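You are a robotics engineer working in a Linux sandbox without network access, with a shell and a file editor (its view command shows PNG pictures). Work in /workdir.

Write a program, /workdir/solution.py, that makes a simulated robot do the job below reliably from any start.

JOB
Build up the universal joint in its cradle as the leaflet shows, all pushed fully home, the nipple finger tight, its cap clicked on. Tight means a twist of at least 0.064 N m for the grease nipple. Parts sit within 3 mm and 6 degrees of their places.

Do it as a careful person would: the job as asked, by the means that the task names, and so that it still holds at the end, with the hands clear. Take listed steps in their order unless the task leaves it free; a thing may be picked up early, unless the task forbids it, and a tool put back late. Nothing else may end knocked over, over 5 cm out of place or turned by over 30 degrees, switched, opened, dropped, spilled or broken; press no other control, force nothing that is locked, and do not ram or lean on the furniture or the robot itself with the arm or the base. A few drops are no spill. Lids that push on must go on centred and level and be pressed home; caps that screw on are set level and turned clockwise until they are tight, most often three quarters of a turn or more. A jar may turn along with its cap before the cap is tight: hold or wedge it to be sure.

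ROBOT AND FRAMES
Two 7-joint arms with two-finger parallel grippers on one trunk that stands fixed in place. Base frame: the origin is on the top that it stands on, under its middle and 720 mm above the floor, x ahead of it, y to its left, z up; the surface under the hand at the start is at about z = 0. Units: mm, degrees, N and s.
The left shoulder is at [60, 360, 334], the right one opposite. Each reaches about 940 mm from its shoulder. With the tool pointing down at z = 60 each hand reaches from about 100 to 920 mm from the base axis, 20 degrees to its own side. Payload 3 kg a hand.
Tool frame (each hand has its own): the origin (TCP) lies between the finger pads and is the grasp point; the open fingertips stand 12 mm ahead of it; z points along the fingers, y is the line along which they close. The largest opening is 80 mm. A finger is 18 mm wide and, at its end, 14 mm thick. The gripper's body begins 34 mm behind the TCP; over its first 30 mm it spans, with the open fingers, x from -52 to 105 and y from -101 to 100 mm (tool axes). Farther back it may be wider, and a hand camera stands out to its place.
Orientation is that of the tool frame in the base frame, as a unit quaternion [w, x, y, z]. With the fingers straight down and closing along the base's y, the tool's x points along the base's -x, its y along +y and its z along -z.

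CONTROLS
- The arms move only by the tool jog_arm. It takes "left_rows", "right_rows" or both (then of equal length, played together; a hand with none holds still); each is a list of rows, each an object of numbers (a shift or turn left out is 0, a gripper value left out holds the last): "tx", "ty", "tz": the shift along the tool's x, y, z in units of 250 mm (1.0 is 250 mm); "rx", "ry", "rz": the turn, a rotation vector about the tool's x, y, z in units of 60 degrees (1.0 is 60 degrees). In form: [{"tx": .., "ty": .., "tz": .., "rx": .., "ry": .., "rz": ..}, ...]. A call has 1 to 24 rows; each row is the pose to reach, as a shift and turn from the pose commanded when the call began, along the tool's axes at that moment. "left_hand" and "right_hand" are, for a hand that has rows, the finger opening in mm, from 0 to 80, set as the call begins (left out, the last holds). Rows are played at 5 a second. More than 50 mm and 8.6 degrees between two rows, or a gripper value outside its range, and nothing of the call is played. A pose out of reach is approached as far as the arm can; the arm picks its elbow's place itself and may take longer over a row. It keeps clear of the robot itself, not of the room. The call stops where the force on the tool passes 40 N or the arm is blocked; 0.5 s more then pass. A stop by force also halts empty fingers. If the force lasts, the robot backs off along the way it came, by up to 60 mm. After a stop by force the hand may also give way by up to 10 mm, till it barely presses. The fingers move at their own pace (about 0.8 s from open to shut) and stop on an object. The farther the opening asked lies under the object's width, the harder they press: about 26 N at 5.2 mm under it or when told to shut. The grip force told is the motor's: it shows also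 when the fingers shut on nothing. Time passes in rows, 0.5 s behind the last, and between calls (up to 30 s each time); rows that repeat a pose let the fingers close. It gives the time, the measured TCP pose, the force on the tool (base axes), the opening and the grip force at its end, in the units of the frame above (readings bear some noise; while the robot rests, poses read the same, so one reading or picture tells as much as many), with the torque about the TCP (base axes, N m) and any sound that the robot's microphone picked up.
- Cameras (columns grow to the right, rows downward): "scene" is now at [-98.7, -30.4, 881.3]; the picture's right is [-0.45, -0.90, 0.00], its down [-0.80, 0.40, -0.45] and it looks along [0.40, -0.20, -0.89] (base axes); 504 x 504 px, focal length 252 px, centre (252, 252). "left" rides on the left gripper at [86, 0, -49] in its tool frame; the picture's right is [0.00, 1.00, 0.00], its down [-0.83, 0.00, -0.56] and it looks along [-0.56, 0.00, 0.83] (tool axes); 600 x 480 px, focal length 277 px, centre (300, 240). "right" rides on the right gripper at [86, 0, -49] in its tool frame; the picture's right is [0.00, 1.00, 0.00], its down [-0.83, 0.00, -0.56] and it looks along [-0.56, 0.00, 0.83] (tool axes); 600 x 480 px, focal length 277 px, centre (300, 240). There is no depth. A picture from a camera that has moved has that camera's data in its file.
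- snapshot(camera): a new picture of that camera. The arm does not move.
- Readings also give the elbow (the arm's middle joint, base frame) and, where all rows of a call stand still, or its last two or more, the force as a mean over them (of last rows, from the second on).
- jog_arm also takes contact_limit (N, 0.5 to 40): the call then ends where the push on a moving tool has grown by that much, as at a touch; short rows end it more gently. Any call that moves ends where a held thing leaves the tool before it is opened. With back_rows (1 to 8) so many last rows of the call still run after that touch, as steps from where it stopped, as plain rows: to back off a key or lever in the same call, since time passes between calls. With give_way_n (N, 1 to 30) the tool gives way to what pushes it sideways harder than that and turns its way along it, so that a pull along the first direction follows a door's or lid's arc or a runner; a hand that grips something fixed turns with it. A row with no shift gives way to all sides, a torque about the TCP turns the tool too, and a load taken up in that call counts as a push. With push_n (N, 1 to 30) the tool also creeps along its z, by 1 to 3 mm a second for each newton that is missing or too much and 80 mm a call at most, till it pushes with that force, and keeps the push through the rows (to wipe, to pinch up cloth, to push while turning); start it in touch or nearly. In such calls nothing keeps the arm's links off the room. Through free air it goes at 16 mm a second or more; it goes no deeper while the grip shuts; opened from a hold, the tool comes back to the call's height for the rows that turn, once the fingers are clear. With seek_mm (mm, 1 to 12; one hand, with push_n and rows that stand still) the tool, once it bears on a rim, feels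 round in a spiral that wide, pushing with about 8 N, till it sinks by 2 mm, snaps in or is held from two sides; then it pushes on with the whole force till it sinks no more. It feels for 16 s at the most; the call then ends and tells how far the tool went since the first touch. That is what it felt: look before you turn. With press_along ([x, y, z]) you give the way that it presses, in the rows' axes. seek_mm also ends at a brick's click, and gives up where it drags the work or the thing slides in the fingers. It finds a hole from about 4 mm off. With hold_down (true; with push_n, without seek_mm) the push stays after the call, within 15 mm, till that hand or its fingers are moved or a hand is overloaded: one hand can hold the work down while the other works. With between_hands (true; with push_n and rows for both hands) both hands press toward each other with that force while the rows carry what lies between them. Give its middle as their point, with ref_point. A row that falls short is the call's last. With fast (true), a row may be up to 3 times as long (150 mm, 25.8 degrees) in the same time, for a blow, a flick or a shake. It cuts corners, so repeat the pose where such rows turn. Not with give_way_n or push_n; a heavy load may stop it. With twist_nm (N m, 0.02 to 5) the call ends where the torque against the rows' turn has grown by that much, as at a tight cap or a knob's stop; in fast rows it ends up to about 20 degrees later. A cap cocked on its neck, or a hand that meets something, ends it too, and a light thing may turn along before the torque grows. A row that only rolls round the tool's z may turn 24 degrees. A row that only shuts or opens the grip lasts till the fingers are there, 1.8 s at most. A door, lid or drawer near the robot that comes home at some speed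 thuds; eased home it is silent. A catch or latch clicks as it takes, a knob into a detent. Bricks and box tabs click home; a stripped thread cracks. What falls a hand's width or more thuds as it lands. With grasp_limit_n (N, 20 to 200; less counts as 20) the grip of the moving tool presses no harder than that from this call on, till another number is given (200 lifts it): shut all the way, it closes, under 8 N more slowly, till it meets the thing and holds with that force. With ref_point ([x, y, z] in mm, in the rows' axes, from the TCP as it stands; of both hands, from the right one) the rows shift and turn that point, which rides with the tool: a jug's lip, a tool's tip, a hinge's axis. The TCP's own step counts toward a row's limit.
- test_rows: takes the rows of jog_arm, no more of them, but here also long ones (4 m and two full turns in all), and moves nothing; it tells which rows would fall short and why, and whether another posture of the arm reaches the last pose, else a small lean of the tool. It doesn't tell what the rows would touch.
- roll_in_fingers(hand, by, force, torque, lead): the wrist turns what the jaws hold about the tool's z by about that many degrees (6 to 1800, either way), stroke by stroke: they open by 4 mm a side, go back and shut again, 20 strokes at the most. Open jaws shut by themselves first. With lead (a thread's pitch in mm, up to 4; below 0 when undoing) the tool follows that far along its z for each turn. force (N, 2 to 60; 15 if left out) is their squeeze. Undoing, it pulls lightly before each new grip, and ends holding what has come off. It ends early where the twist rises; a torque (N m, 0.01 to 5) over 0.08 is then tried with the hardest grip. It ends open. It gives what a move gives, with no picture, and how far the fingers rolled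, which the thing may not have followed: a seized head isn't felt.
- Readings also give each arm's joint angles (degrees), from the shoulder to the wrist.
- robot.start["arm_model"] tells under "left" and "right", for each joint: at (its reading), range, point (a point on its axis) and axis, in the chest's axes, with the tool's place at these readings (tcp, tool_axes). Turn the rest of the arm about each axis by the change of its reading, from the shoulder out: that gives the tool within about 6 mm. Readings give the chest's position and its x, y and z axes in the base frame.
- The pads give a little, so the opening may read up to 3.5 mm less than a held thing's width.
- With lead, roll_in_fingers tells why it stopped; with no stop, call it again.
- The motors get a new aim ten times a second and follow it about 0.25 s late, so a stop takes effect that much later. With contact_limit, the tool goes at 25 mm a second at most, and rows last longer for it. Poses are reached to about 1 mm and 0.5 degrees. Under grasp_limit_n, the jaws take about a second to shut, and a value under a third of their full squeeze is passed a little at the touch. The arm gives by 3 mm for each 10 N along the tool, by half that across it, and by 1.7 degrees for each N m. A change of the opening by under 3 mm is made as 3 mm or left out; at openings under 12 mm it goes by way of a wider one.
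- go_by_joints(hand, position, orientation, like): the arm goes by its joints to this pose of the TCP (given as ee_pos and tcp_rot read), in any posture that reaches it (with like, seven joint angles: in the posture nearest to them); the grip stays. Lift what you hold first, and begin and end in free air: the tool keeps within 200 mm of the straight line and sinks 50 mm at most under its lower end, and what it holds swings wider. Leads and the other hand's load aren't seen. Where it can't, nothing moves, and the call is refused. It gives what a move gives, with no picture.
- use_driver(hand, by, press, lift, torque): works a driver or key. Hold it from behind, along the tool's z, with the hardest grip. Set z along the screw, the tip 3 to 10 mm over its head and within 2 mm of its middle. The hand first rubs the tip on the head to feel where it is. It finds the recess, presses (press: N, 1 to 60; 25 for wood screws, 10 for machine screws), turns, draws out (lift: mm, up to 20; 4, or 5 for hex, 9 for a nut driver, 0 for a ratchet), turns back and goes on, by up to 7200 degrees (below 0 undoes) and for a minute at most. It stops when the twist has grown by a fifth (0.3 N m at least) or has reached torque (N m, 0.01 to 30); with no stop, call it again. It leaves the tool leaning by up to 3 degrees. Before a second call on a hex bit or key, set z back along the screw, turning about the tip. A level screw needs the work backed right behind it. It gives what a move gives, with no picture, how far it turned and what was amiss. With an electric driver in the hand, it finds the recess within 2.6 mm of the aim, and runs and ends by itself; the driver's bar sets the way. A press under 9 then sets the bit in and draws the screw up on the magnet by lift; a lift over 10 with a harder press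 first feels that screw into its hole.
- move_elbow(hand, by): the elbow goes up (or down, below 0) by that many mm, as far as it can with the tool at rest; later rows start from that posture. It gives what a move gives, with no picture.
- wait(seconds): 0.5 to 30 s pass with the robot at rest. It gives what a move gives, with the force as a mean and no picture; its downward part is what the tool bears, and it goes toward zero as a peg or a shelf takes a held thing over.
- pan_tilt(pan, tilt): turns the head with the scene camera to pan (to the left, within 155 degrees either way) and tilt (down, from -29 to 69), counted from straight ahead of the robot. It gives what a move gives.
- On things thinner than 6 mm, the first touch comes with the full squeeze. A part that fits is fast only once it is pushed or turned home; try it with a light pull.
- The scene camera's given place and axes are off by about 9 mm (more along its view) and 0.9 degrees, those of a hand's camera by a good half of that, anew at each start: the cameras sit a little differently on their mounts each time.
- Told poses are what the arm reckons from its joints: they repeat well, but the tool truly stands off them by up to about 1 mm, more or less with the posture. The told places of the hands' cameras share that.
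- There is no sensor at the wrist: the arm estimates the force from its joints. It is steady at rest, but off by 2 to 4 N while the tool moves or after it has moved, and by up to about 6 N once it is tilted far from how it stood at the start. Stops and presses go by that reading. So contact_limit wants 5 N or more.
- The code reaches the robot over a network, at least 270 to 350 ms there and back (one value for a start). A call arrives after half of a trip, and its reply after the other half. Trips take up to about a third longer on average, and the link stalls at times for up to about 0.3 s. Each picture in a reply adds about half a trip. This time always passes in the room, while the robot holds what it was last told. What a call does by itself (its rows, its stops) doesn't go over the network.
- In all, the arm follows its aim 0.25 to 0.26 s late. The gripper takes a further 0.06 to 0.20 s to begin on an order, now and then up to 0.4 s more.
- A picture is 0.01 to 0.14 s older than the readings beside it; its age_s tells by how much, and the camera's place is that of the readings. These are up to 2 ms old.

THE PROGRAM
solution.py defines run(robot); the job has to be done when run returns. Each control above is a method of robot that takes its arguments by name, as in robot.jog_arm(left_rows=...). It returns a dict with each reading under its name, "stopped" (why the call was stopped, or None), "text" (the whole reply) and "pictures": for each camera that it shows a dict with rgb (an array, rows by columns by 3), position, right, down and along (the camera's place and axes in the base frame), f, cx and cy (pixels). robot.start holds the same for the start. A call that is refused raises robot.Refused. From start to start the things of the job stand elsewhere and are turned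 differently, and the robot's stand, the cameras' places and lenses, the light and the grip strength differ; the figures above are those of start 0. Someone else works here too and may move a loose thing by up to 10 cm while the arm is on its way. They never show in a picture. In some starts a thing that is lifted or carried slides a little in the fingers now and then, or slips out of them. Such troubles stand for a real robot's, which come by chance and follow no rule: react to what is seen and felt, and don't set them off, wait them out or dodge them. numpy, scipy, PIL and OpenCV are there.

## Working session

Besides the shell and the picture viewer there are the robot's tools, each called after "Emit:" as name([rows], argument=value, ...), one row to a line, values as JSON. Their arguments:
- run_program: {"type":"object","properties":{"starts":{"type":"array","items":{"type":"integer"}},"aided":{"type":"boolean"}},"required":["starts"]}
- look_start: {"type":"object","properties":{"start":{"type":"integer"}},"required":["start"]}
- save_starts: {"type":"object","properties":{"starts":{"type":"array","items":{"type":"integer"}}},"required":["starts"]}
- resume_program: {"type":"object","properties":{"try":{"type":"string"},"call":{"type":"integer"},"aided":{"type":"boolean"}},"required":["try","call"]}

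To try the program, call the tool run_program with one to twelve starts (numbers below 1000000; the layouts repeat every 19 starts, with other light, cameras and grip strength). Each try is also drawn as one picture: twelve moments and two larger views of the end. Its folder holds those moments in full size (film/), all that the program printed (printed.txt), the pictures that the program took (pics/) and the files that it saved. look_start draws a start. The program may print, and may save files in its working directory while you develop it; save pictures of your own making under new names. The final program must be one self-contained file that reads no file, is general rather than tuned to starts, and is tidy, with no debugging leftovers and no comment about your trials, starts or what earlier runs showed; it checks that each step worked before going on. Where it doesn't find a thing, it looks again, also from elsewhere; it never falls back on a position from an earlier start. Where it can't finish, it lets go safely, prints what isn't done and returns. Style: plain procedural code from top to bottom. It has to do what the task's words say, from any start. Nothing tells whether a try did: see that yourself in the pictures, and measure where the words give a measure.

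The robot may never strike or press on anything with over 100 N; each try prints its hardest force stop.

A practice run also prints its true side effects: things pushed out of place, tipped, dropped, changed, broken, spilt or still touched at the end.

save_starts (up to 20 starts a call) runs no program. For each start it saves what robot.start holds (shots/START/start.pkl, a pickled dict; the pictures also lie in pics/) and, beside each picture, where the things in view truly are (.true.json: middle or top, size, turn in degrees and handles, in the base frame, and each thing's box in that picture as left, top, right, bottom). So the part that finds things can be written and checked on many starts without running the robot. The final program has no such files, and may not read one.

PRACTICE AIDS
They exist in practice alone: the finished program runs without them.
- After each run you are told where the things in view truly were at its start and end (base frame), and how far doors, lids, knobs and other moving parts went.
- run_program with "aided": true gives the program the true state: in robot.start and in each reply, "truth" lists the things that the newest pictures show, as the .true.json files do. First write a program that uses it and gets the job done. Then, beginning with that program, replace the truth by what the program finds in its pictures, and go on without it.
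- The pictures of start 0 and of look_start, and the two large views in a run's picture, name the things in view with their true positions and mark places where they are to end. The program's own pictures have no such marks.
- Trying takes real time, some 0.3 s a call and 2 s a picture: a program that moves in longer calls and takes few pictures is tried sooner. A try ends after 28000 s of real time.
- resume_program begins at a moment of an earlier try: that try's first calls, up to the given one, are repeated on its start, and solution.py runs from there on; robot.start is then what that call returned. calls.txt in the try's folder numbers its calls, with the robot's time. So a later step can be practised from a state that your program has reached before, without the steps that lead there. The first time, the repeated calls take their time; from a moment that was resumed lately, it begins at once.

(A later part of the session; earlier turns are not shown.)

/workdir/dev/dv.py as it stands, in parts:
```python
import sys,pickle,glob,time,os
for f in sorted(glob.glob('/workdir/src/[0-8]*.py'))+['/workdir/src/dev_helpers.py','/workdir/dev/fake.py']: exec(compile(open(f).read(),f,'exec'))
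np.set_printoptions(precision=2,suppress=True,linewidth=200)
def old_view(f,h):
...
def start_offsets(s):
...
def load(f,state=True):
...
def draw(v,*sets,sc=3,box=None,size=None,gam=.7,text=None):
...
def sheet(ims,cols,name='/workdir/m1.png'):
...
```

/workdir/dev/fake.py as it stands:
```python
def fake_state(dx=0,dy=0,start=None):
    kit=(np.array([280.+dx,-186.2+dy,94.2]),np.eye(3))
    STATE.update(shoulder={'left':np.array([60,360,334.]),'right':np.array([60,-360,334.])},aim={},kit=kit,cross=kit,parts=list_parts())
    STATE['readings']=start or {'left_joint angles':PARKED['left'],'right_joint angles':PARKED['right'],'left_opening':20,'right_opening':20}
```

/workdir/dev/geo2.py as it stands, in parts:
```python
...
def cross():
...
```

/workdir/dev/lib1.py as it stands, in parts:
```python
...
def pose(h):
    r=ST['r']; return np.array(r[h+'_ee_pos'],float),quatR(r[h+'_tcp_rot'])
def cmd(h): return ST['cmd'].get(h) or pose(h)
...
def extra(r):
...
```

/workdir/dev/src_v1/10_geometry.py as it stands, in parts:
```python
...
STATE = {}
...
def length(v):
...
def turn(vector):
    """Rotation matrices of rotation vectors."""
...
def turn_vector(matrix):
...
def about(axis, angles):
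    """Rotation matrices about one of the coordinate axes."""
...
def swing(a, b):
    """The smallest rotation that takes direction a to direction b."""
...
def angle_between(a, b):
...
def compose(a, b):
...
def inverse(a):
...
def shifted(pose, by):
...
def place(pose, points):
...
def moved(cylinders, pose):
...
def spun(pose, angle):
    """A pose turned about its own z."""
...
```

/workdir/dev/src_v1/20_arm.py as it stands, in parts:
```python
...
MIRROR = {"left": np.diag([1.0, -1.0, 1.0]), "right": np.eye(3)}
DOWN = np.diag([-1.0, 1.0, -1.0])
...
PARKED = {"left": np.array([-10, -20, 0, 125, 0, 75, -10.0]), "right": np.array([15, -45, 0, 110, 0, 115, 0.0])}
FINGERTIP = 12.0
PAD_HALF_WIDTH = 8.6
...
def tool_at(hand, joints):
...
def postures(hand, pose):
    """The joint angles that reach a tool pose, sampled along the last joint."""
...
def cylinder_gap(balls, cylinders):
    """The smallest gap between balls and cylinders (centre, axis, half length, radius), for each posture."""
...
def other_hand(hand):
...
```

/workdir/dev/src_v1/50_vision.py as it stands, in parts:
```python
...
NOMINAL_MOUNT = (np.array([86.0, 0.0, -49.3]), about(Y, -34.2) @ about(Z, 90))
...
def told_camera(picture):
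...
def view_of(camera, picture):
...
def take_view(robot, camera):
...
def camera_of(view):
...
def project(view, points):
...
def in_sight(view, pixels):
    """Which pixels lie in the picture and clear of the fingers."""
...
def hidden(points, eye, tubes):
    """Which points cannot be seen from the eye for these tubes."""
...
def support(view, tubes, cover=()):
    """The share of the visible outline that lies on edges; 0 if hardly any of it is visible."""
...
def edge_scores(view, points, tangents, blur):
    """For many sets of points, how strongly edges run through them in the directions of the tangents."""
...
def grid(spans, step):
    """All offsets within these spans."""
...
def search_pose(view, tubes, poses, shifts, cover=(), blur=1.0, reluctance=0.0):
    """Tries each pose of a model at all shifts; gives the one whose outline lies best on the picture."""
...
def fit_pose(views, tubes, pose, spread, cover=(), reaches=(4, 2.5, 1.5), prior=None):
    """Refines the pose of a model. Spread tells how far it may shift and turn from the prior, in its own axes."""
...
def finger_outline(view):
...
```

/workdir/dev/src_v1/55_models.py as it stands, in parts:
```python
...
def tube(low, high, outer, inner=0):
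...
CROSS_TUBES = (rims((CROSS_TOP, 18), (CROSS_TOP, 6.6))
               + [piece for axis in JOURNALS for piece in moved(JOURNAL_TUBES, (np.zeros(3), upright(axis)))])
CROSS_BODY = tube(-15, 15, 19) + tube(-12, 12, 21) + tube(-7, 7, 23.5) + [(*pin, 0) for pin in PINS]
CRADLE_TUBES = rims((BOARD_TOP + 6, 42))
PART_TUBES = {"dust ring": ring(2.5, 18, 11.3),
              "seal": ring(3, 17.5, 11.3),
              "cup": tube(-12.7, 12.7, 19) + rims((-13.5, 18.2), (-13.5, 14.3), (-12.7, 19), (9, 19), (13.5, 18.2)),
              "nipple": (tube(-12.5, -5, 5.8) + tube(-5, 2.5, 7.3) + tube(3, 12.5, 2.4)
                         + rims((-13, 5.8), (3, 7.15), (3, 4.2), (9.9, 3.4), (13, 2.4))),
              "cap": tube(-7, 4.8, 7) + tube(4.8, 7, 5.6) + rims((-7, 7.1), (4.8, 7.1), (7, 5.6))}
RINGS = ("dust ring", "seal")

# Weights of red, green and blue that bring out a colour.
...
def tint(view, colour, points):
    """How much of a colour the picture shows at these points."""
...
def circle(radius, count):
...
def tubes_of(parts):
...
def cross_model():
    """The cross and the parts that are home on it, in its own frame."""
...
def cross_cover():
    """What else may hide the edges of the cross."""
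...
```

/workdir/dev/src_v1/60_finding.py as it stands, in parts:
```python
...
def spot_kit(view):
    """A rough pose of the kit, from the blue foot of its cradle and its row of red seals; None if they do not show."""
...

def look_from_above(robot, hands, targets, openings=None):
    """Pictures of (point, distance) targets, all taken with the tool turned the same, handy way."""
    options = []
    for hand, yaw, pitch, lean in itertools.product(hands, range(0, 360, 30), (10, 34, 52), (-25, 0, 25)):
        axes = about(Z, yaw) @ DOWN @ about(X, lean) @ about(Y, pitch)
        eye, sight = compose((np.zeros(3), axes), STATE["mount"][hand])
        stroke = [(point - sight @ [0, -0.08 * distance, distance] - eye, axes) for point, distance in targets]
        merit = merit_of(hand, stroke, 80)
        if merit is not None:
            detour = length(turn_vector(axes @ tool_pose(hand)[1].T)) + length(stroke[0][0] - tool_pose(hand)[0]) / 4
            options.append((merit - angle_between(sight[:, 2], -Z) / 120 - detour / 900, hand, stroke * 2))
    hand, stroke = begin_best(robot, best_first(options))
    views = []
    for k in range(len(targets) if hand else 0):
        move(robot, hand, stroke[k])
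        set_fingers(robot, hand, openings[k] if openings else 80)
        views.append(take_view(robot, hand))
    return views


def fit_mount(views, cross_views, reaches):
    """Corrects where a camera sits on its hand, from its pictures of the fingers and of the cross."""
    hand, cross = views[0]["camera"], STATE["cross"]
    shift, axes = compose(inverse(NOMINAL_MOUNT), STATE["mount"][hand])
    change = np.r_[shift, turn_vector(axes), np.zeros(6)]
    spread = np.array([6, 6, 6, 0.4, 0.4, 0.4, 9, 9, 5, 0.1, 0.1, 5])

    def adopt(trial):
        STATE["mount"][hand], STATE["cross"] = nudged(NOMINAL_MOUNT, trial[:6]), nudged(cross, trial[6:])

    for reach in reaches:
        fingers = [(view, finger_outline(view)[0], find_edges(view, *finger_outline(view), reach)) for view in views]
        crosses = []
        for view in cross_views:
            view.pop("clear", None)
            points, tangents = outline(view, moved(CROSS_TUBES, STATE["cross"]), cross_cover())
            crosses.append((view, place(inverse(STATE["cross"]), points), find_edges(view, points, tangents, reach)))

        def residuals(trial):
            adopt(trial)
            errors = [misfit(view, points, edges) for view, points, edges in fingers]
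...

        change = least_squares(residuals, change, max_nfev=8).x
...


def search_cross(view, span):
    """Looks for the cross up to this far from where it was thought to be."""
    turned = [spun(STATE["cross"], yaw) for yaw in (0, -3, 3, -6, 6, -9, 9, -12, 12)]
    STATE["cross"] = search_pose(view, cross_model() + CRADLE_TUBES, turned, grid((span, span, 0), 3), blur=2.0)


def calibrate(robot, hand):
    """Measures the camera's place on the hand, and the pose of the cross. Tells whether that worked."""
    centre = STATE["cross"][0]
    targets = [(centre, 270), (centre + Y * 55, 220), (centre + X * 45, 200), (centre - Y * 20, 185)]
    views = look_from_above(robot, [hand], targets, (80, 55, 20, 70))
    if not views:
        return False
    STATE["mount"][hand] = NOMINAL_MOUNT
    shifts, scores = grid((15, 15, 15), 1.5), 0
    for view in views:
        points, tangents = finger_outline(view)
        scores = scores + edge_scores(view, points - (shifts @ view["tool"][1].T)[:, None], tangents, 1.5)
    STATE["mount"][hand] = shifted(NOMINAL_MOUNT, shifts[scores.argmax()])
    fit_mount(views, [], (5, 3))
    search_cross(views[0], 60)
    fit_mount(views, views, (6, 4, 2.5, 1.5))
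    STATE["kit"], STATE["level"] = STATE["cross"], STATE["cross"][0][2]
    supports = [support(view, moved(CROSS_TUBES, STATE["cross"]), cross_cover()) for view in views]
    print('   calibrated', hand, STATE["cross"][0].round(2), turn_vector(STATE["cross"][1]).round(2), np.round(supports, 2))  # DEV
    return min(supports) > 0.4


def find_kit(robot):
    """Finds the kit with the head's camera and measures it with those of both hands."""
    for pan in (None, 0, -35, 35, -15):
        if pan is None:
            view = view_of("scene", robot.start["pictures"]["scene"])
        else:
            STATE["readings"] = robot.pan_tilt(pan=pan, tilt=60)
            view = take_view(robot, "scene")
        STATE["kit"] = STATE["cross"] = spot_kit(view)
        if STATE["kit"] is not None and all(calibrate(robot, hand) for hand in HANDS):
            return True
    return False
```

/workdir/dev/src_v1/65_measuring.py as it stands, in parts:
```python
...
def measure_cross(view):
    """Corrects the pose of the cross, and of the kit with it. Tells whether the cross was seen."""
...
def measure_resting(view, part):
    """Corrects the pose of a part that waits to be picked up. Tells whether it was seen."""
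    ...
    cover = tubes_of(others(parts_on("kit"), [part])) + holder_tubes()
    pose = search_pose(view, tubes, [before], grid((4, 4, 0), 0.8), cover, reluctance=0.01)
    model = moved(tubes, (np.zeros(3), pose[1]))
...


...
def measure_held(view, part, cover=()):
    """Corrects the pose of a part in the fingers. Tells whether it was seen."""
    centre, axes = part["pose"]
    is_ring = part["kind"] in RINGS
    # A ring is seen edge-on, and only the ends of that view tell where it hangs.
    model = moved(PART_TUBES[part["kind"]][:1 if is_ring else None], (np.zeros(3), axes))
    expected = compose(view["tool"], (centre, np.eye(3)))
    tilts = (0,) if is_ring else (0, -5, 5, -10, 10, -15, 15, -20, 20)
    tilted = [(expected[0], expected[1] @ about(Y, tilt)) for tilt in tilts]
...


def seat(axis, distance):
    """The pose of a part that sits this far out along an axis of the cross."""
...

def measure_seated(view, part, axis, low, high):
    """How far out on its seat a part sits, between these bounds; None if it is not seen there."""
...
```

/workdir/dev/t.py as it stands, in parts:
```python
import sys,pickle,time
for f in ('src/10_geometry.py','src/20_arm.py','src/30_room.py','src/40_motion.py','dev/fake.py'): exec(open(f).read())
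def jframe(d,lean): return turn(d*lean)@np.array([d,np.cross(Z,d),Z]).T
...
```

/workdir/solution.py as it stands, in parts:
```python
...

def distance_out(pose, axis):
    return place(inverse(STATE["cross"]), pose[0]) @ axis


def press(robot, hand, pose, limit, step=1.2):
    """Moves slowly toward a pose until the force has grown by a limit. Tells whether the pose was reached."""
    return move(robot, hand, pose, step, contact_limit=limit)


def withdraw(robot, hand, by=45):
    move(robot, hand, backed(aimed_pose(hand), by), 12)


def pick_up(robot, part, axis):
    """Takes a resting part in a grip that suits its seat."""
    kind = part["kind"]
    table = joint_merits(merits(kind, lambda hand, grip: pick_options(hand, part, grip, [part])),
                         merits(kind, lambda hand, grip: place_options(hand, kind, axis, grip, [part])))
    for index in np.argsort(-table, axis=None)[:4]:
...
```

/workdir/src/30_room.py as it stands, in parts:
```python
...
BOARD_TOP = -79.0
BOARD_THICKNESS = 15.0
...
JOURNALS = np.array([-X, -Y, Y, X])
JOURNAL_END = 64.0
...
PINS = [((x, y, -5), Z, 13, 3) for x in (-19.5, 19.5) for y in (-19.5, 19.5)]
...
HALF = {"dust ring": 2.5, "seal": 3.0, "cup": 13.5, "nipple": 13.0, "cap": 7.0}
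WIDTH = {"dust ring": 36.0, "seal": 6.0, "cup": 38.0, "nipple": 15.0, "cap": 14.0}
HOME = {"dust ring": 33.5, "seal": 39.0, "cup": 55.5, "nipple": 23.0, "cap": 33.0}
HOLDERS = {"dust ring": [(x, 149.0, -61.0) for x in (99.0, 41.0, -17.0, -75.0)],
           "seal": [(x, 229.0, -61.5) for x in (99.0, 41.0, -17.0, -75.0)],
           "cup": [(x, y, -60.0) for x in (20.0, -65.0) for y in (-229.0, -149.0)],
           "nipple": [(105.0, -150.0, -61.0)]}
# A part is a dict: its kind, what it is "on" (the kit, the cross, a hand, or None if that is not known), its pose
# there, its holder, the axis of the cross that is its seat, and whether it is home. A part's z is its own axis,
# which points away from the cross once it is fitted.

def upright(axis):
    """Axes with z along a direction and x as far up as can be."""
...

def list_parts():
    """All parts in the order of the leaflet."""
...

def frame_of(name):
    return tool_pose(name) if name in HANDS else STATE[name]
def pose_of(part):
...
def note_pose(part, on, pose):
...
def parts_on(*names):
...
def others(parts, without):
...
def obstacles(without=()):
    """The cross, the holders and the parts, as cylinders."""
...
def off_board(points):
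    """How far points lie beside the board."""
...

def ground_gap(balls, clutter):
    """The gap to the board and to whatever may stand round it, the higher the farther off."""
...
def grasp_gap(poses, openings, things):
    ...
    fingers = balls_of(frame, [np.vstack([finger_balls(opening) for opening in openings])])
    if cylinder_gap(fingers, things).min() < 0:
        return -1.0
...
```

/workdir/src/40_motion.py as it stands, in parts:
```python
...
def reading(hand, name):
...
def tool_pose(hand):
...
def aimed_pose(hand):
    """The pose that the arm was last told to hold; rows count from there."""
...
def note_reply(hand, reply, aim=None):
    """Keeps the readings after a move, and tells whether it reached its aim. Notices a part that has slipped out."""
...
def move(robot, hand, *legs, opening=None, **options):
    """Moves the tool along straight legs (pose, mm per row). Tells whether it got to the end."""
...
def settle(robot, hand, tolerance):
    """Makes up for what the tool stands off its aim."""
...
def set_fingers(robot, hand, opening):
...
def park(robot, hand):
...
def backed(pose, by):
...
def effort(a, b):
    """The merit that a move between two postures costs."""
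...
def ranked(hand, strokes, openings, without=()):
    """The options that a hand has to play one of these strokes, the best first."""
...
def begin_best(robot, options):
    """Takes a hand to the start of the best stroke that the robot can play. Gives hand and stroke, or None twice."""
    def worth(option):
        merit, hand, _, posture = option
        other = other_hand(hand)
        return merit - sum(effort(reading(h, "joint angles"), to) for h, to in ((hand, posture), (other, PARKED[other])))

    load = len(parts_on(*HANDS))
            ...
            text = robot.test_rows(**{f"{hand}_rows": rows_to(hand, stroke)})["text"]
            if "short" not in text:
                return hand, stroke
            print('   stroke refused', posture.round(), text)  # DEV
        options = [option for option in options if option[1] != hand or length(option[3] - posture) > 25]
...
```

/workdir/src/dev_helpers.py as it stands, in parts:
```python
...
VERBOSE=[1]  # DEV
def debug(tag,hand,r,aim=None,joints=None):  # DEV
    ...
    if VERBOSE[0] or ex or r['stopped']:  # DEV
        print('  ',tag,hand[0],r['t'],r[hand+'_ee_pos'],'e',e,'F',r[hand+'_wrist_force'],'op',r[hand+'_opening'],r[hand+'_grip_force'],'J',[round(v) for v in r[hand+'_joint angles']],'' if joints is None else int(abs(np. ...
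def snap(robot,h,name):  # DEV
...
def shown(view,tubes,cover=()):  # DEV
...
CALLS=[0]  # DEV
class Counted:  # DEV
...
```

```bash
cd /workdir
python3 - <<'EOF'
def sub(f,a,b,n=1):
    s=open(f).read(); assert a in s,(f,a); open(f,'w').write(s.replace(a,b,n))
f='src/30_room.py'
sub(f,'''def ground_gap(balls, clutter):''','''def board_gap(balls):
    """The gap to the board and the table."""
    above = balls[0][..., 2] - STATE["kit"][0][2] - BOARD_TOP
    return (np.minimum(np.hypot(off_board(balls[0]), np.maximum(above, 0)), above + BOARD_THICKNESS) - balls[1]).min()


def ground_gap(balls, clutter):''')
sub(f,'if cylinder_gap(fingers, things).min() < 0:','if min(cylinder_gap(fingers, things).min(), board_gap(fingers)) < 0:')
f='src/40_motion.py'
sub(f,'''        merit, hand, _, posture = option
        other = other_hand(hand)
        return merit - sum(effort(reading(h, "joint angles"), to) for h, to in ((hand, posture), (other, PARKED[other])))
''','''        merit, hand, stroke, posture = option
        aims = {**PARKED, hand: posture}
        repeats = sum(length(stroke[1][0] - tried[0]) < 15 and length(turn_vector(stroke[1][1] @ tried[1].T)) < 12
                      for tried in STATE["tried"])
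        return merit - 0.3 * repeats - sum(effort(reading(arm, "joint angles"), aims[arm]) for arm in HANDS)
''')
sub(f,'''            if "short" not in text:
                return hand, stroke''','''            if "short" not in text:
                STATE["tried"].append(stroke[1])
                return hand, stroke''')
f='src/55_models.py'
sub(f,'''CROSS_BODY = tube(-15, 15, 19) + tube(-12, 12, 21) + tube(-7, 7, 23.5) + [(*pin, 0) for pin in PINS]''',
'''CROSS_BODY = (tube(-15, 15, 19) + tube(-12, 12, 21) + tube(-7, 7, 23.5) + [(*pin, 0) for pin in PINS]
              + [(axis * 62.7, axis, 1.3, 9.2, 0) for axis in JOURNALS])''')
sub(f,'''RINGS = ("dust ring", "seal")
''','')
f='src/60_finding.py'
s=open(f).read()
a=s.index('def look_from_above'); b=s.index('def fit_mount')
s=s[:a]+'''def look_from_above(robot, hands, targets, openings=itertools.repeat(None)):
    """Pictures of (point, distance) targets, all taken with the tool turned the same, handy way."""
    options = []
    for hand, yaw, pitch, lean in itertools.product(hands, range(0, 360, 30), (10, 34, 52), (-25, 0, 25)):
        axes = about(Z, yaw) @ DOWN @ about(X, lean) @ about(Y, pitch)
        eye, sight = compose((np.zeros(3), axes), STATE["mount"][hand])
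        stroke = [(point - sight @ [0, -0.08 * distance, distance] - eye, axes) for point, distance in targets]
        bonus = angle_between(axes[:, 2], -Z) / 150 - angle_between(sight[:, 2], -Z) / 120
        options += [(merit + bonus, *rest) for merit, *rest in ranked(hand, [stroke[:1] + stroke], [80])]
    hand, stroke = begin_best(robot, options)
    views = []
    for pose, opening in zip(stroke[1:] if hand else [], openings):
        if pose is not stroke[0] or opening is not None:
            move(robot, hand, (pose, 25), (pose, 25), (pose, 25), opening=opening)
        views.append(take_view(robot, hand))
    return views


'''+s[b:]
a=s.index('def search_cross')
s=s[:a]+'''def search_cross(view, span):
    """Looks for the cross up to this far from where it was thought to be."""
    turned = [spun(STATE["cross"], yaw) for yaw in sorted(range(-span // 4, span // 4 + 1, 3), key=abs)]
    STATE["cross"] = search_pose(view, cross_model() + CRADLE_TUBES, turned, grid((span, span, 0), 3), blur=2.0)


def calibrate(robot, hand):
    """Measures the camera's place on the hand, and the pose of the cross. Gives an overview, or None if it fails."""
    centre, own_side = STATE["cross"][0], -Y @ MIRROR[hand]
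    targets = [(centre + own_side * 70, 350), (centre, 250), (centre + X * 45, 200), (centre - own_side * 35, 185)]
    views = look_from_above(robot, [hand], targets, (80, 55, 20, 70))
    if not views:
        return None
    STATE["mount"][hand] = NOMINAL_MOUNT
    shifts, scores = grid((15, 15, 15), 1.5), 0
    for view in views:
        points, tangents = finger_outline(view)
        scores = scores + edge_scores(view, points - (shifts @ view["tool"][1].T)[:, None], tangents, 1.5)
    STATE["mount"][hand] = shifted(NOMINAL_MOUNT, shifts[scores.argmax()])
    fit_mount(views, [], (5, 3))
    search_cross(views[1], 60)
    fit_mount(views, views, (6, 4, 2.5, 1.5))
    STATE["kit"], STATE["level"] = STATE["cross"], STATE["cross"][0][2]
    supports = [support(view, moved(CROSS_TUBES, STATE["cross"]), cross_cover()) for view in views]
    print('   calibrated', hand, STATE["cross"][0].round(2), turn_vector(STATE["cross"][1]).round(2), np.round(supports, 2))  # DEV
    return views[0] if min(supports) > 0.4 else None


def find_kit(robot):
    """Finds the kit with the head's camera and measures it with those of both hands. Gives their overviews."""
    for pan in (None, 0, -35, 35, -15):
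        if pan is None:
            view = view_of("scene", robot.start["pictures"]["scene"])
        else:
            STATE["readings"] = robot.pan_tilt(pan=pan, tilt=60)
            view = take_view(robot, "scene")
        STATE["kit"] = STATE["cross"] = spot_kit(view)
        if STATE["kit"] is not None:
            overviews = list(itertools.takewhile(bool, (calibrate(robot, hand) for hand in HANDS[::-1])))
            if len(overviews) == len(HANDS):
                return overviews
    return []


def spot_cap(view):
    """Small yellow spots on and round the board that no known part explains, as (score, pose), the best first."""
    spots = place(STATE["kit"], grid((300, 400, 0), 2.5) + [20, 0, BOARD_TOP + HALF["cap"]])
    spots = spots[off_board(spots) < 130]
    spots[off_board(spots) > 0, 2] -= BOARD_THICKNESS
    eye, axes = camera_of(view)
    inside, outside = (tint(view, "yellow", spots[:, None] + circle(radius, 8) @ axes.T) for radius in (3.5, 14))
    scores = (np.sort(inside)[:, 2] - np.sort(outside)[:, -2]) * in_sight(view, project(view, spots))
    known = [(centre, axis, half + 4, radius + 4, 0) for centre, axis, half, radius in obstacles()]
    found = []
    for k in np.argsort(-scores)[:400]:
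        if scores[k] > 0.03 and all(length(spots[k] - pose[0]) > 20 for _, pose in found):
            found.append((scores[k], (spots[k], np.eye(3))))
    print('   spot_cap', [(round(float(score), 3), pose[0].round().tolist(), bool(hidden(pose[0][None], eye, known)[0])) for score, pose in found[:6]])  # DEV
    return [(score, pose) for score, pose in found if not hidden(pose[0][None], eye, known)[0]]
'''
open(f,'w').write(s)

f='src/65_measuring.py'
sub(f,'grid((4, 4, 0), 0.8), cover, reluctance=0.01)','grid((10, 10, 0), 0.8), cover, reluctance=0.01)')
sub(f,'''    is_ring = part["kind"] in RINGS
    # A ring is seen edge-on, and only the ends of that view tell where it hangs.
    model = moved(PART_TUBES[part["kind"]][:1 if is_ring else None], (np.zeros(3), axes))''',
'''    # A seal is seen edge-on, and only the ends of that view tell where it hangs.
    edge_on = part["kind"] == "seal"
    model = moved(PART_TUBES[part["kind"]][:1 if edge_on else None], (np.zeros(3), axes))''')
sub(f,'tilts = (0,) if is_ring','tilts = (0,) if edge_on')
s=open(f).read()
a=s.index('def measure_seated')
s=s[:a]+'''def distance_out(pose, axis):
    return place(inverse(STATE["cross"]), pose[0]) @ axis


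def measure_seated(view, part, low, high):
    """Corrects how far out on its seat a part sits, between these bounds. Tells whether it was seen there."""
    tubes, axis = PART_TUBES[part["kind"]], part["seat"]
    cover = moved(CROSS_TUBES + CROSS_BODY, STATE["cross"]) + tubes_of(others(parts_on("cross"), [part]))
    middle = seat(axis, (low + high) / 2)
    pose = search_pose(view, tubes, [middle], grid((0, 0, (high - low) / 2), 0.5) @ middle[1].T, cover)
    pose = fit_pose([view], tubes, pose, np.array([0.2, 0.2, 2, 1, 1, 0.1]), cover, (2.5, 1.5))
    share = support(view, moved(tubes, pose), cover)
    print(f'   seated v{view.get("n")}', part["kind"], axis, round(distance_out(pose, axis), 2), 'tilt', round(angle_between(pose[1][:, 2], middle[1][:, 2]), 1), round(share, 2))  # DEV
    shown(view, moved(tubes, pose), cover)  # DEV
    if share > 0.35:
        note_pose(part, "cross", seat(axis, distance_out(pose, axis)))
    return share > 0.35
'''
open(f,'w').write(s)
EOF
cat > src/70_grips.py <<'EOF'


# ---------------------------------------------------------------- ways to hold and to push a part
# A grip is a tool pose in the frame of the part.

SIDE_ON = np.column_stack([Z, Y, -X])
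OPENING = {"dust ring": 48.0, "seal": 18.0, "cup": 50.0, "nipple": 28.0, "cap": 26.0}
RELEASE = {"dust ring": 44.0, "seal": 12.0, "cup": 47.0, "nipple": 25.0, "cap": 24.0}
PUSH_OPENING = {"dust ring": 26.0, "seal": 26.0, "cup": 20.0, "cap": 0.0}

# How far from the middle of the cross a part is still clear of its seat, from where on it stays when let go,
# and how far in the hand takes it.
CLEAR = {"dust ring": 71.0, "seal": 71.0, "cup": 82.0, "nipple": 35.0, "cap": 47.0}
ENGAGED = {"dust ring": 57.0, "seal": 58.7, "cup": 66.0, "nipple": 29.0, "cap": 37.0}
TAKEN_TO = {"dust ring": 31.5, "seal": 57.3, "cup": 53.0, "nipple": 25.5, "cap": 28.0}


def both_ways(grips):
    return [spun(grip, angle) for grip in grips for angle in (0, 180)]


def from_the_end(tip_height, tilts):
    """Grips from the outer end of a part, with the lowest corner of the fingertips at a height along it."""
    heights = tip_height + FINGERTIP * np.cos(np.radians(tilts)) + PAD_HALF_WIDTH * np.sin(np.radians(tilts))
    return both_ways((Z * height, about(Y, tilt - 90) @ SIDE_ON) for tilt, height in zip(tilts, heights))


def grips_for(kind):
    """Dust rings and cups are held across, the soft seals by their wall, nipple and cap from above."""
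    if kind == "dust ring":
        return both_ways([(X * 3.5 + Z * 2.5, SIDE_ON)])
    if kind == "seal":
        return [compose(grip, (-X * 21.6, np.eye(3))) for grip in both_ways([spun((X * 5, SIDE_ON), 90)])]
    if kind == "cup":
        return both_ways(backed((np.zeros(3), about(Y, tilt) @ SIDE_ON), 4) for tilt in range(-40, 41, 10))
    if kind == "nipple":
        return from_the_end(-3.5, [0, 15, 30, 45])
    return [compose(grip, (X * aside, np.eye(3))) for grip in from_the_end(-5, [0, 15, 30]) for aside in (0, -4, 4)]


def pushes_for(kind):
    """Tool poses that touch a part's outer face: astride the journal, or with the fingertips on the cap."""
    if kind == "cap":
        return from_the_end(HALF[kind], [0, 15, 30])
    return both_ways([(X * 3.5 + Z * (HALF[kind] + PAD_HALF_WIDTH), SIDE_ON)])


def from_above(pose, grip, step):
    """The angles by which a grip may be turned round a part so that the hand still comes from above."""
    return [angle for angle in range(0, 360, step) if compose(spun(pose, angle), grip)[1][2, 2] < -0.55]


def pick_strokes(part, grip):
    pose = pose_of(part)
    step = {"nipple": 60, "cap": 30}.get(part["kind"], 15)
    grasps = [compose(spun(pose, angle), grip) for angle in from_above(pose, grip, step)]
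    return [[backed(grasp, 60), grasp, shifted(grasp, Z * 110)] for grasp in grasps]


def seat_strokes(axis, grip, outer, inner):
    """Strokes that come down beside a seat and then go in along it."""
    strokes = []
    for angle in from_above(seat(axis, 0), grip, 30 if axis[2] else 15):
        start, end = (compose(spun(seat(axis, distance), angle), grip) for distance in (outer, inner))
        strokes.append([backed(start, 40), start, end, backed(end, 60)])
    return strokes


def place_options(hand, part, axis, grip):
    kind = part["kind"]
    strokes = seat_strokes(axis, grip, CLEAR[kind], max(TAKEN_TO[kind], HOME[kind]))
    without = [part] + [fitted for fitted in parts_on("cross") if fitted["kind"] == "nipple"]
    return ranked(hand, strokes, [RELEASE[kind], WIDTH[kind]], without)


def ways_to_place(part, axis):
    """For each hand and grip, the options to put a part on a seat."""
    return [place_options(hand, part, axis, grip) for hand in HANDS for grip in grips_for(part["kind"])]


def ways_to_pick(part, without):
    """For each hand and grip, the options to pick a part up."""
    openings = [OPENING[part["kind"]], WIDTH[part["kind"]]]
    return [ranked(hand, pick_strokes(part, grip), openings, without)
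            for hand in HANDS for grip in grips_for(part["kind"])]


def carries(picking, placing):
    """The options to pick a part up, each rated together with the best way to put it down afterwards."""
    return [(max(min(merit, put[0]) + (merit + put[0]) / 5 - effort(posture, put[3]) for put in puts[:10]),
             hand, stroke, posture)
            for picks, puts in zip(picking, placing) if puts for merit, hand, stroke, posture in picks[:10]]


def share_out(parts):
    """Which journal gets which of these parts, taken in this order, so that the hardest carry is the easiest."""
    picking = [ways_to_pick(part, parts[:k + 1]) for k, part in enumerate(parts)]
    placing = [ways_to_place(parts[0], axis) for axis in JOURNALS]
    table = np.array([[max([option[0] for option in carries(picks, puts)], default=-2) for puts in placing]
                      for picks in picking])
    print('   share', parts[0]["kind"], '\n', table.round(2))  # DEV
    orders = itertools.permutations(range(len(JOURNALS)))
    return JOURNALS[list(max(orders, key=lambda order: sorted(table[range(len(parts)), order].round(2))))]
EOF
cat > src/80_steps.py <<'EOF'


# ---------------------------------------------------------------- the steps

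def withdraw(robot, hand, opening=None):
    """Backs the tool out along its fingers, first opening them if asked."""
    here = aimed_pose(hand)
    waiting = [] if opening is None else [(here, 1)] * 4
    move(robot, hand, *waiting, (backed(here, 22), 8), (backed(here, 60), 20), opening=opening)


def come_down(robot, hand, goal, opening, tolerance):
    """Lines the tool up over a goal and lowers it there. Tells whether nothing was in the way."""
    above = backed(goal, min(30, length(goal[0] - aimed_pose(hand)[0])))
    if not move(robot, hand, (above, 5), (backed(goal, 6), 5), (goal, 2), opening=opening, contact_limit=8):
        withdraw(robot, hand)
        return False
    settle(robot, hand, tolerance)
    return True


def pick_up(robot, part):
    """Takes a resting part in a grip that suits its seat."""
    kind = part["kind"]
    hand, stroke = begin_best(robot, carries(ways_to_pick(part, [part]), ways_to_place(part, part["seat"])))
    if hand is None:
        return
    grip = compose(inverse(pose_of(part)), stroke[1])
    if not measure_resting(take_view(robot, hand), part):
        part["on"] = None
    elif come_down(robot, hand, compose(pose_of(part), grip), OPENING[kind], 0.9 if kind == "seal" else 1.4):
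        if abs(set_fingers(robot, hand, 0) - WIDTH[kind] + 1) > 2.5:
            withdraw(robot, hand, OPENING[kind])
            return
        note_pose(part, hand, pose_of(part))
        part["pose"] = part["pose"][0] * [1, 0, 1], part["pose"][1]
        here = aimed_pose(hand)
        move(robot, hand, (shifted(here, Z * 20), 7), (shifted(here, Z * 110), 23))


def seating_pose(part, distance):
    """The tool pose, turned as little as can be, that puts a held part on the line of its seat."""
    centre, axes = seat(part["seat"], distance)
    tool = aimed_pose(part["on"])[1]
    tool = swing(tool @ part["pose"][1][:, 2], axes[:, 2]) @ tool
    return centre - tool @ part["pose"][0], tool


def put_on(robot, part):
    """Takes a held part to its seat, slides or presses it on and lets go."""
    hand, kind, axis = part["on"], part["kind"], part["seat"]
    if begin_best(robot, place_options(hand, part, axis, inverse(part["pose"])))[0] is None:
        return
    view = take_view(robot, hand)
    measure_held(view, part)
    if not measure_cross(view):
        find_cross_again(robot, [hand])
        return
    if not come_down(robot, hand, seating_pose(part, CLEAR[kind]), None, 1.2) or part["on"] != hand:
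        return
    view = take_view(robot, hand)
    measure_cross(view)
    measure_held(view, part, moved(cross_model() + CROSS_BODY, STATE["cross"]))
    STATE["heard"] = ""
    step = max(0.9, (CLEAR[kind] - TAKEN_TO[kind]) / 20)
    start, end = seating_pose(part, CLEAR[kind]), seating_pose(part, TAKEN_TO[kind])
    move(robot, hand, (start, 2), (end, step), contact_limit=16 if kind == "cap" else 8)
    if part["on"] != hand:
        withdraw(robot, hand, RELEASE[kind])
        return
    distance = distance_out(pose_of(part), axis)
    print('   taken to', distance.round(2), STATE["heard"])  # DEV
    if distance > ENGAGED[kind]:
        move(robot, hand, (start, 4))
        withdraw(robot, hand)
        return
    note_pose(part, "cross", seat(axis, distance))
    part["fast"] = "snap" in STATE["heard"]
    withdraw(robot, hand, RELEASE[kind])
    check_seat(take_view(robot, hand), part)


def check_seat(view, part, span=5):
    """Measures how far out a part sits, and notes whether it is home. Tells whether it was seen."""
    kind = part["kind"]
    measure_cross(view)
    expected = distance_out(pose_of(part), part["seat"])
    seen = measure_seated(view, part, max(expected - span, HOME[kind] - 1.5), max(expected, HOME[kind]) + span)
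    part["home"] = (seen and distance_out(pose_of(part), part["seat"]) < HOME[kind] + 1.3
                    and (part["fast"] or not part["seat"][2]))
    if not seen:
        part["on"] = None
    return seen


def push_home(robot, part):
    """Pushes a part that hangs on its seat as far as it goes."""
    kind, axis = part["kind"], part["seat"]
    outer = max(distance_out(pose_of(part), axis) + 6, 0 if axis[2] else JOURNAL_END - 4)
    strokes = [stroke for push in pushes_for(kind) for stroke in seat_strokes(axis, push, outer, HOME[kind])]
    hand, stroke = begin_best(robot, [option for hand in HANDS
                                      for option in ranked(hand, strokes, [PUSH_OPENING[kind]], [part])])
    if hand is None:
        return
    push = compose(inverse(seat(axis, outer)), stroke[1])
    if not measure_cross(take_view(robot, hand)):
        find_cross_again(robot, HANDS)
    elif come_down(robot, hand, compose(seat(axis, outer), push), PUSH_OPENING[kind], 1.2):
        near, end = (compose(seat(axis, HOME[kind] + by), push) for by in (2, -7 if kind == "cap" else -2.3))
        move(robot, hand, (near, 2), (end, 0.8), contact_limit=18 if kind == "cap" else 8)
        distance = distance_out(compose(tool_pose(hand), inverse(push)), axis)
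        print('   pushed to', distance.round(2), reading(hand, "wrist_force"))  # DEV
        note_pose(part, "cross", seat(axis, distance))
        part["fast"] = True
        clear = compose(seat(axis, distance + 4), push)
        move(robot, hand, (clear, 3), (backed(clear, 22), 8), (backed(clear, 60), 20))
        check_seat(take_view(robot, hand), part)


def screw_in(robot, part):
    """Turns the nipple, which stands in its hole, until it is finger tight."""
    distance = distance_out(pose_of(part), Z)
    strokes = seat_strokes(Z, grips_for("nipple")[0], distance + 15, distance)
    strokes = [stroke[:3] + [spun(stroke[2], angle) for angle in (-50, 0, 50, 0)] + stroke[3:] for stroke in strokes]
    hand, stroke = begin_best(robot, [option for hand in HANDS
                                      for option in ranked(hand, strokes, [OPENING["nipple"]], [part])])
    if hand is None:
        return
    grip = compose(inverse(seat(Z, distance)), stroke[2])
    if not (check_seat(take_view(robot, hand), part)
            and come_down(robot, hand, compose(pose_of(part), grip), OPENING["nipple"], 0.8)):
        return
    take_view(robot, hand)  # DEV
    for _ in range(4):
        reply = robot.roll_in_fingers(hand=hand, by=720, force=15, torque=0.1, lead=1.5)
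        note_reply(hand, reply)
        debug('roll', hand, reply)  # DEV
        if reply["stopped"]:
            break
    part["fast"] = "torque asked" in str(reply["stopped"])
    note_pose(part, "cross", seat(Z, distance_out(compose(tool_pose(hand), inverse(grip)), Z)))
    withdraw(robot, hand)
    check_seat(take_view(robot, hand), part)


def find_cross_again(robot, hands):
    """Looks for the cross from higher up, in case the kit has been moved. Gives the picture, or None."""
    before = STATE["cross"]
    for view in look_from_above(robot, hands, [(before[0], 300)]):
        search_cross(view, 120)
        STATE["cross"] = fit_pose([view], cross_model(), STATE["cross"], np.array([5, 5, 0.3, 0.1, 0.1, 4]), cross_cover())
        if support(view, moved(cross_model(), STATE["cross"]), cross_cover()) > 0.4:
            STATE["kit"] = compose(STATE["cross"], compose(inverse(before), STATE["kit"]))
            return view
        STATE["cross"] = before
    return None


def search_part(robot, part):
    view = find_cross_again(robot, HANDS)
    if view and part["kind"] == "cap":
        for _, pose in spot_cap(view)[:1]:
            note_pose(part, "kit", pose)
            return True
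    return False


def install(robot, part):
    """Brings a part home on its seat from wherever it is. Tells whether that worked."""
    STATE["tried"] = []
    for _ in range(9):
        print('STEP', part["kind"], part["seat"], part["on"], STATE["readings"]["t"], 'calls', CALLS[0])  # DEV
        if part["on"] is None:
            if not search_part(robot, part):
                return False
        elif part["on"] == "kit":
            pick_up(robot, part)
        elif part["on"] in HANDS:
            put_on(robot, part)
        elif part["kind"] == "nipple":
            screw_in(robot, part)
        else:
            push_home(robot, part)
        if part["home"]:
            return True
    return False


def inspect(robot):
    """Looks at the whole cross, and measures the outermost part on each journal."""
    outermost = {tuple(part["seat"]): part for part in parts_on("cross") if not part["seat"][2]}
    for view in look_from_above(robot, HANDS, [(STATE["cross"][0], 190)]):
        for part in outermost.values():
            check_seat(view, part, 25)


def finish(robot, parts):
    """Works on these parts until a look at the cross shows that they are all home. Gives one that is not, or None."""
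    for _ in range(4):
        for part in parts:
            if not part["home"] and not install(robot, part):
                return part
        inspect(robot)
        if all(part["home"] for part in parts):
            break
    return next((part for part in parts if not part["home"]), None)
EOF
cat > src/90_run.py <<'EOF'


def take_stock(start):
    STATE.update(readings=start, aim={}, heard="", tried=[], parts=list_parts())
    STATE["mount"] = {"scene": (np.zeros(3), np.eye(3)), "left": NOMINAL_MOUNT, "right": NOMINAL_MOUNT}
    STATE["shoulder"], STATE["told offset"] = {}, {}
    for hand in HANDS:
        STATE["shoulder"][hand] = np.add(start["chest position"], start["arm_model"][hand]["point"][0])
        told_tool = compose(told_camera(start["pictures"][hand]), inverse(NOMINAL_MOUNT))
        STATE["told offset"][hand] = told_tool[0] - reading(hand, "ee_pos")


def build_joint(robot):
    """Does the steps of the leaflet in their order. Gives what could not be done, or None."""
    overviews = find_kit(robot)
    if not overviews:
        return "the kit was not found, so nothing is fitted"
    spots = [spot for view in overviews for spot in spot_cap(view)]
    if spots:
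        note_pose(STATE["parts"][-1], "kit", max(spots, key=lambda spot: spot[0])[1])
    due = []
    for kind in HOME:
        parts = [part for part in STATE["parts"] if part["kind"] == kind]
        for part, axis in zip(parts, share_out(parts) if len(parts) > 1 else [Z]):
            part["seat"] = axis
        due += parts
        due = dev_filter(due)  # DEV
        failed = finish(robot, due)
        if failed:
            return f"a {failed['kind']} could not be fitted, and the steps after it are left undone"
    return None


def run(robot):
    robot = Counted(robot)  # DEV
    take_stock(robot.start)
    undone = build_joint(robot)
    for hand in HANDS:
        park(robot, hand)
    print(f"Not finished: {undone}." if undone else "The universal joint is built up.")
    print('END', STATE["readings"]["t"], 'calls', CALLS[0])  # DEV
EOF
cat >> src/dev_helpers.py <<'EOF'
def dev_filter(due): return due  # DEV
EOF
python3 - <<'EOF'
def sub(f,a,b,n=1):
    s=open(f).read(); assert a in s,(f,a); open(f,'w').write(s.replace(a,b,n))
f='/workdir/src/30_room.py'
s=open(f).read()
a=s.index('def list_parts'); b=s.index('def frame_of')
s=s[:a]+'''def new_part(kind, holder):
    return {"kind": kind, "on": holder and "kit", "pose": holder, "holder": holder, "seat": None,
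            "fast": False, "home": False}


def list_parts():
    """All parts in the order of the leaflet."""
    return [new_part(kind, (np.array(centre), about(Z, 30) if kind == "nipple" else upright(X)))
            for kind, centres in HOLDERS.items() for centre in centres] + [new_part("cap", None)]


'''+s[b:]
s=s.replace('''that is its seat, and whether it is home. A part's z is its own axis,
# which points away from the cross once it is fitted.''','''that is its seat, whether it is fast (tight or clicked on), and whether
# it is home. A part's z is its own axis, which points away from the cross once it is fitted.''')
open(f,'w').write(s)
EOF
dev/build.sh && echo ok
```

```text
ok
```

```bash
cd /workdir
cat > dev/mock.py <<'EOF'
# mock.py dx dy [capx capy] : runs the planning with a kinematic stand-in and no pictures
import sys,pickle,glob,time,os
for f in sorted(glob.glob('/workdir/src/[0-8]*.py'))+['/workdir/src/dev_helpers.py','/workdir/src/90_run.py']: exec(compile(open(f).read(),f,'exec'))
np.set_printoptions(precision=2,suppress=True,linewidth=200)
A=[float(a) for a in sys.argv[1:] if a!='v']; VERBOSE[0]='v' in sys.argv
KIT=(np.array([280.+A[0],-186.2+A[1],94.2]),np.eye(3)); CAP=np.array(A[2:4] or [67,-38.])
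class Mock:
    class Refused(Exception): pass
    def __init__(s):
        s.start=pickle.load(open('/workdir/shots/0/start.pkl','rb')); s.t=0; s.cpu=time.process_time(); s.think=0; s.hold=0
        s.q={h:np.array(s.start[h+'_joint angles']) for h in HANDS}; s.op={h:80. for h in HANDS}; s.cmd={}
    def reply(s,dt,**k):
        c=time.process_time()-s.cpu; s.think+=c; s.t+=dt+c
        if parts_on(*HANDS): s.hold+=dt+c
        r={'t':round(s.t,1),'stopped':None,'text':'',**k}
        for h in HANDS:
            p,R=s.cmd.get(h) or tool_at(h,s.q[h]); x,y,z,w=Rotation.from_matrix(R).as_quat()
            r.update({h+'_ee_pos':p.round(1).tolist(),h+'_tcp_rot':[w,x,y,z],h+'_opening':s.op[h],h+'_grip_force':0,h+'_wrist_force':[0,0,0],h+'_joint angles':s.q[h].tolist()})
        s.cpu=time.process_time(); return r
    def go_by_joints(s,hand,position,orientation,like):
        d=abs(np.array(like)-s.q[hand]).max(); s.q[hand]=np.array(like); s.cmd[hand]=None; return s.reply(1.2+d/45)
    def test_rows(s,**k): s.t+=.35; return {'text':'ok'}
    def jog_arm(s,**k):
        t0=time.process_time()
        h='left' if 'left_rows' in k else 'right'; rows=k[h+'_rows']; assert 1<=len(rows)<=24
        base=s.cmd.get(h) or tool_at(h,s.q[h]); last=base; dt=.9
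        for r in rows:
            p=compose(base,(np.array([r['tx'],r['ty'],r['tz']])*250,turn(np.array([r['rx'],r['ry'],r['rz']])*60)))
            d=length(p[0]-last[0]); assert d<=50 and length(turn_vector(p[1]@last[1].T))<=8.6; last=p
            dt+=max(.2,d/25 if 'contact_limit' in k else 0)
        Q=postures(h,last)
        if len(Q): s.q[h]=Q[length(Q-s.q[h]).argmin()]
        else: print('OUT OF REACH',last[0])
        s.cmd[h]=last; o=k.get(h+'_hand'); extra={}
        if o is not None:
            near=[p for p in parts_on('kit') if length(pose_of(p)[0]-last[0])<30]
            s.op[h]=max(o,WIDTH[near[0]['kind']]-.7) if near else o
        if k.get('contact_limit')==16: extra['heard']='snap'
        s.cpu+=time.process_time()-t0
        return s.reply(dt,**extra)
    def roll_in_fingers(s,hand,**k):
        s.cmd[hand]=shifted(s.cmd[hand],-Z*2.5); return s.reply(90,stopped='torque asked')
R=Mock()
def take_view(robot,camera): R.t+=.5; PICS[0]+=1; return {'camera':camera}
PICS=[0]
def find_kit(robot):
    STATE['kit']=STATE['cross']=KIT; STATE['level']=94.2
    for hand in HANDS[::-1]:
        centre, own_side = STATE["cross"][0], -Y @ MIRROR[hand]
        targets = [(centre + own_side * 70, 350), (centre, 250), (centre + X * 45, 200), (centre - own_side * 35, 185)]
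        assert look_from_above(robot, [hand], targets, (80, 55, 20, 70))
    return [1]
def spot_cap(v):
    p=KIT[0]+np.r_[CAP,BOARD_TOP+7]; p[2]-=15*(off_board(p)>0); return [(1,(p,np.eye(3)))]
def measure_cross(v): return True
def measure_resting(v,p): return True
def measure_held(v,p,c=()): return True
def measure_seated(v,p,lo,hi):
    note_pose(p,'cross',seat(p['seat'],max(distance_out(pose_of(p),p['seat']),HOME[p['kind']]))); return True
run(R); print('think',R.think,'hold',R.hold,'pics',PICS[0])
EOF
python3 dev/mock.py 50 0 -149 -131 2>&1 | cut -c1-170
```

```text
   begin right merit 0.97 at [ 400.5 -256.2  355.3] z [-0.56  0.   -0.83] x [-0.83  0.    0.56]
   begin left merit 0.95 at [ 400.5 -116.2  355.3] z [-0.56  0.   -0.83] x [-0.83  0.    0.56]
   share dust ring 
 [[ 1.19  1.27  1.25  1.33]
 [ 0.97  1.06  1.03  1.1 ]
 [-2.   -2.   -2.   -2.  ]
 [ 1.18  1.26  1.28  1.31]]
STEP dust ring [-0. -1. -0.] kit 36.1 calls 17
   begin left merit 1.27 at [431.5 -37.2  36.7] z [ 0.  0. -1.] x [-1. -0.  0.]
STEP dust ring [-0. -1. -0.] left 49.4 calls 22
   begin left merit 0.96 at [ 330.  -259.7   97.7] z [ 0.  0. -1.] x [-0.  1.  0.]
   taken to 31.5 
STEP dust ring [1. 0. 0.] kit 65.9 calls 28
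   begin left merit 1.10 at [373.5 -37.2  36.7] z [ 0.  0. -1.] x [-1. -0.  0.]
STEP dust ring [1. 0. 0.] left 79.4 calls 34
   begin left merit 0.97 at [ 403.5 -186.2   97.7] z [-0.  0. -1.] x [-1. -0.  0.]
   taken to 31.5 
STEP dust ring [-1. -0. -0.] kit 94.0 calls 39
STEP dust ring [-1. -0. -0.] kit 94.0 calls 39
STEP dust ring [-1. -0. -0.] kit 94.0 calls 39
STEP dust ring [-1. -0. -0.] kit 94.0 calls 39
STEP dust ring [-1. -0. -0.] kit 94.0 calls 39
STEP dust ring [-1. -0. -0.] kit 94.0 calls 39
STEP dust ring [-1. -0. -0.] kit 94.0 calls 39
STEP dust ring [-1. -0. -0.] kit 94.0 calls 39
STEP dust ring [-1. -0. -0.] kit 94.0 calls 39
Not finished: a dust ring could not be fitted, and the steps after it are left undone.
END 103.0 calls 42
think 9.725674435 hold 27.569382495556365 pics 16
```

```bash
cd /workdir; cat > dev/t.py <<'EOF'
exec(open('/workdir/dev/dv.py').read())
fake_state(); start_offsets(0)
ims=[]
for f,h in (('004_start0/ring_above','left'),('004_start0/ring_high','left'),('007_start0/nip_above','left'),('007_start0/nip_at','left')):
    v=old_view(f'/workdir/runs/{f}.pkl',h); ims.append(draw(v,sc=1.4))
import glob; print(glob.glob('/workdir/runs/01[12]_start0/*.pkl'))
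for f in glob.glob('/workdir/runs/011_start0/*.pkl')[:6]:
    try: ims.append(draw(old_view(f,'right'),sc=1.4))
    except Exception as e: print(f,e)
sheet(ims[:6],2)
EOF
python3 dev/t.py
```

```text
['/workdir/runs/011_start0/cup_at.pkl', '/workdir/runs/011_start0/cup_grip.pkl', '/workdir/runs/011_start0/cup_after.pkl', '/workdir/runs/011_start0/cup_s56.pkl', '/workdir/runs/011_start0/cup_s72.pkl', '/workdir/runs/011_start0/cup_s54.pkl', '/workdir/runs/011_start0/cup_s60.pkl', '/workdir/runs/011_start0/cup_s52.pkl', '/workdir/runs/011_start0/cup_high.pkl', '/workdir/runs/011_start0/cup_above.pkl', '/workdir/runs/011_start0/cup_s50.pkl', '/workdir/runs/011_start0/cup_pre.pkl', '/workdir/runs/012_start0/nip_r1.pkl', '/workdir/runs/012_start0/nip_grip.pkl', '/workdir/runs/012_start0/nip_r2.pkl', '/workdir/runs/012_start0/nip_r3.pkl', '/workdir/runs/012_start0/nip_lift.pkl', '/workdir/runs/012_start0/nip_high.pkl', '/workdir/runs/012_start0/nip_at.pkl', '/workdir/runs/012_start0/nip_r0.pkl', '/workdir/runs/012_start0/nip_in.pkl', '/workdir/runs/012_start0/nip_pre.pkl', '/workdir/runs/012_start0/nip_above.pkl', '/workdir/runs/012_start0/nip_after.pkl']
```

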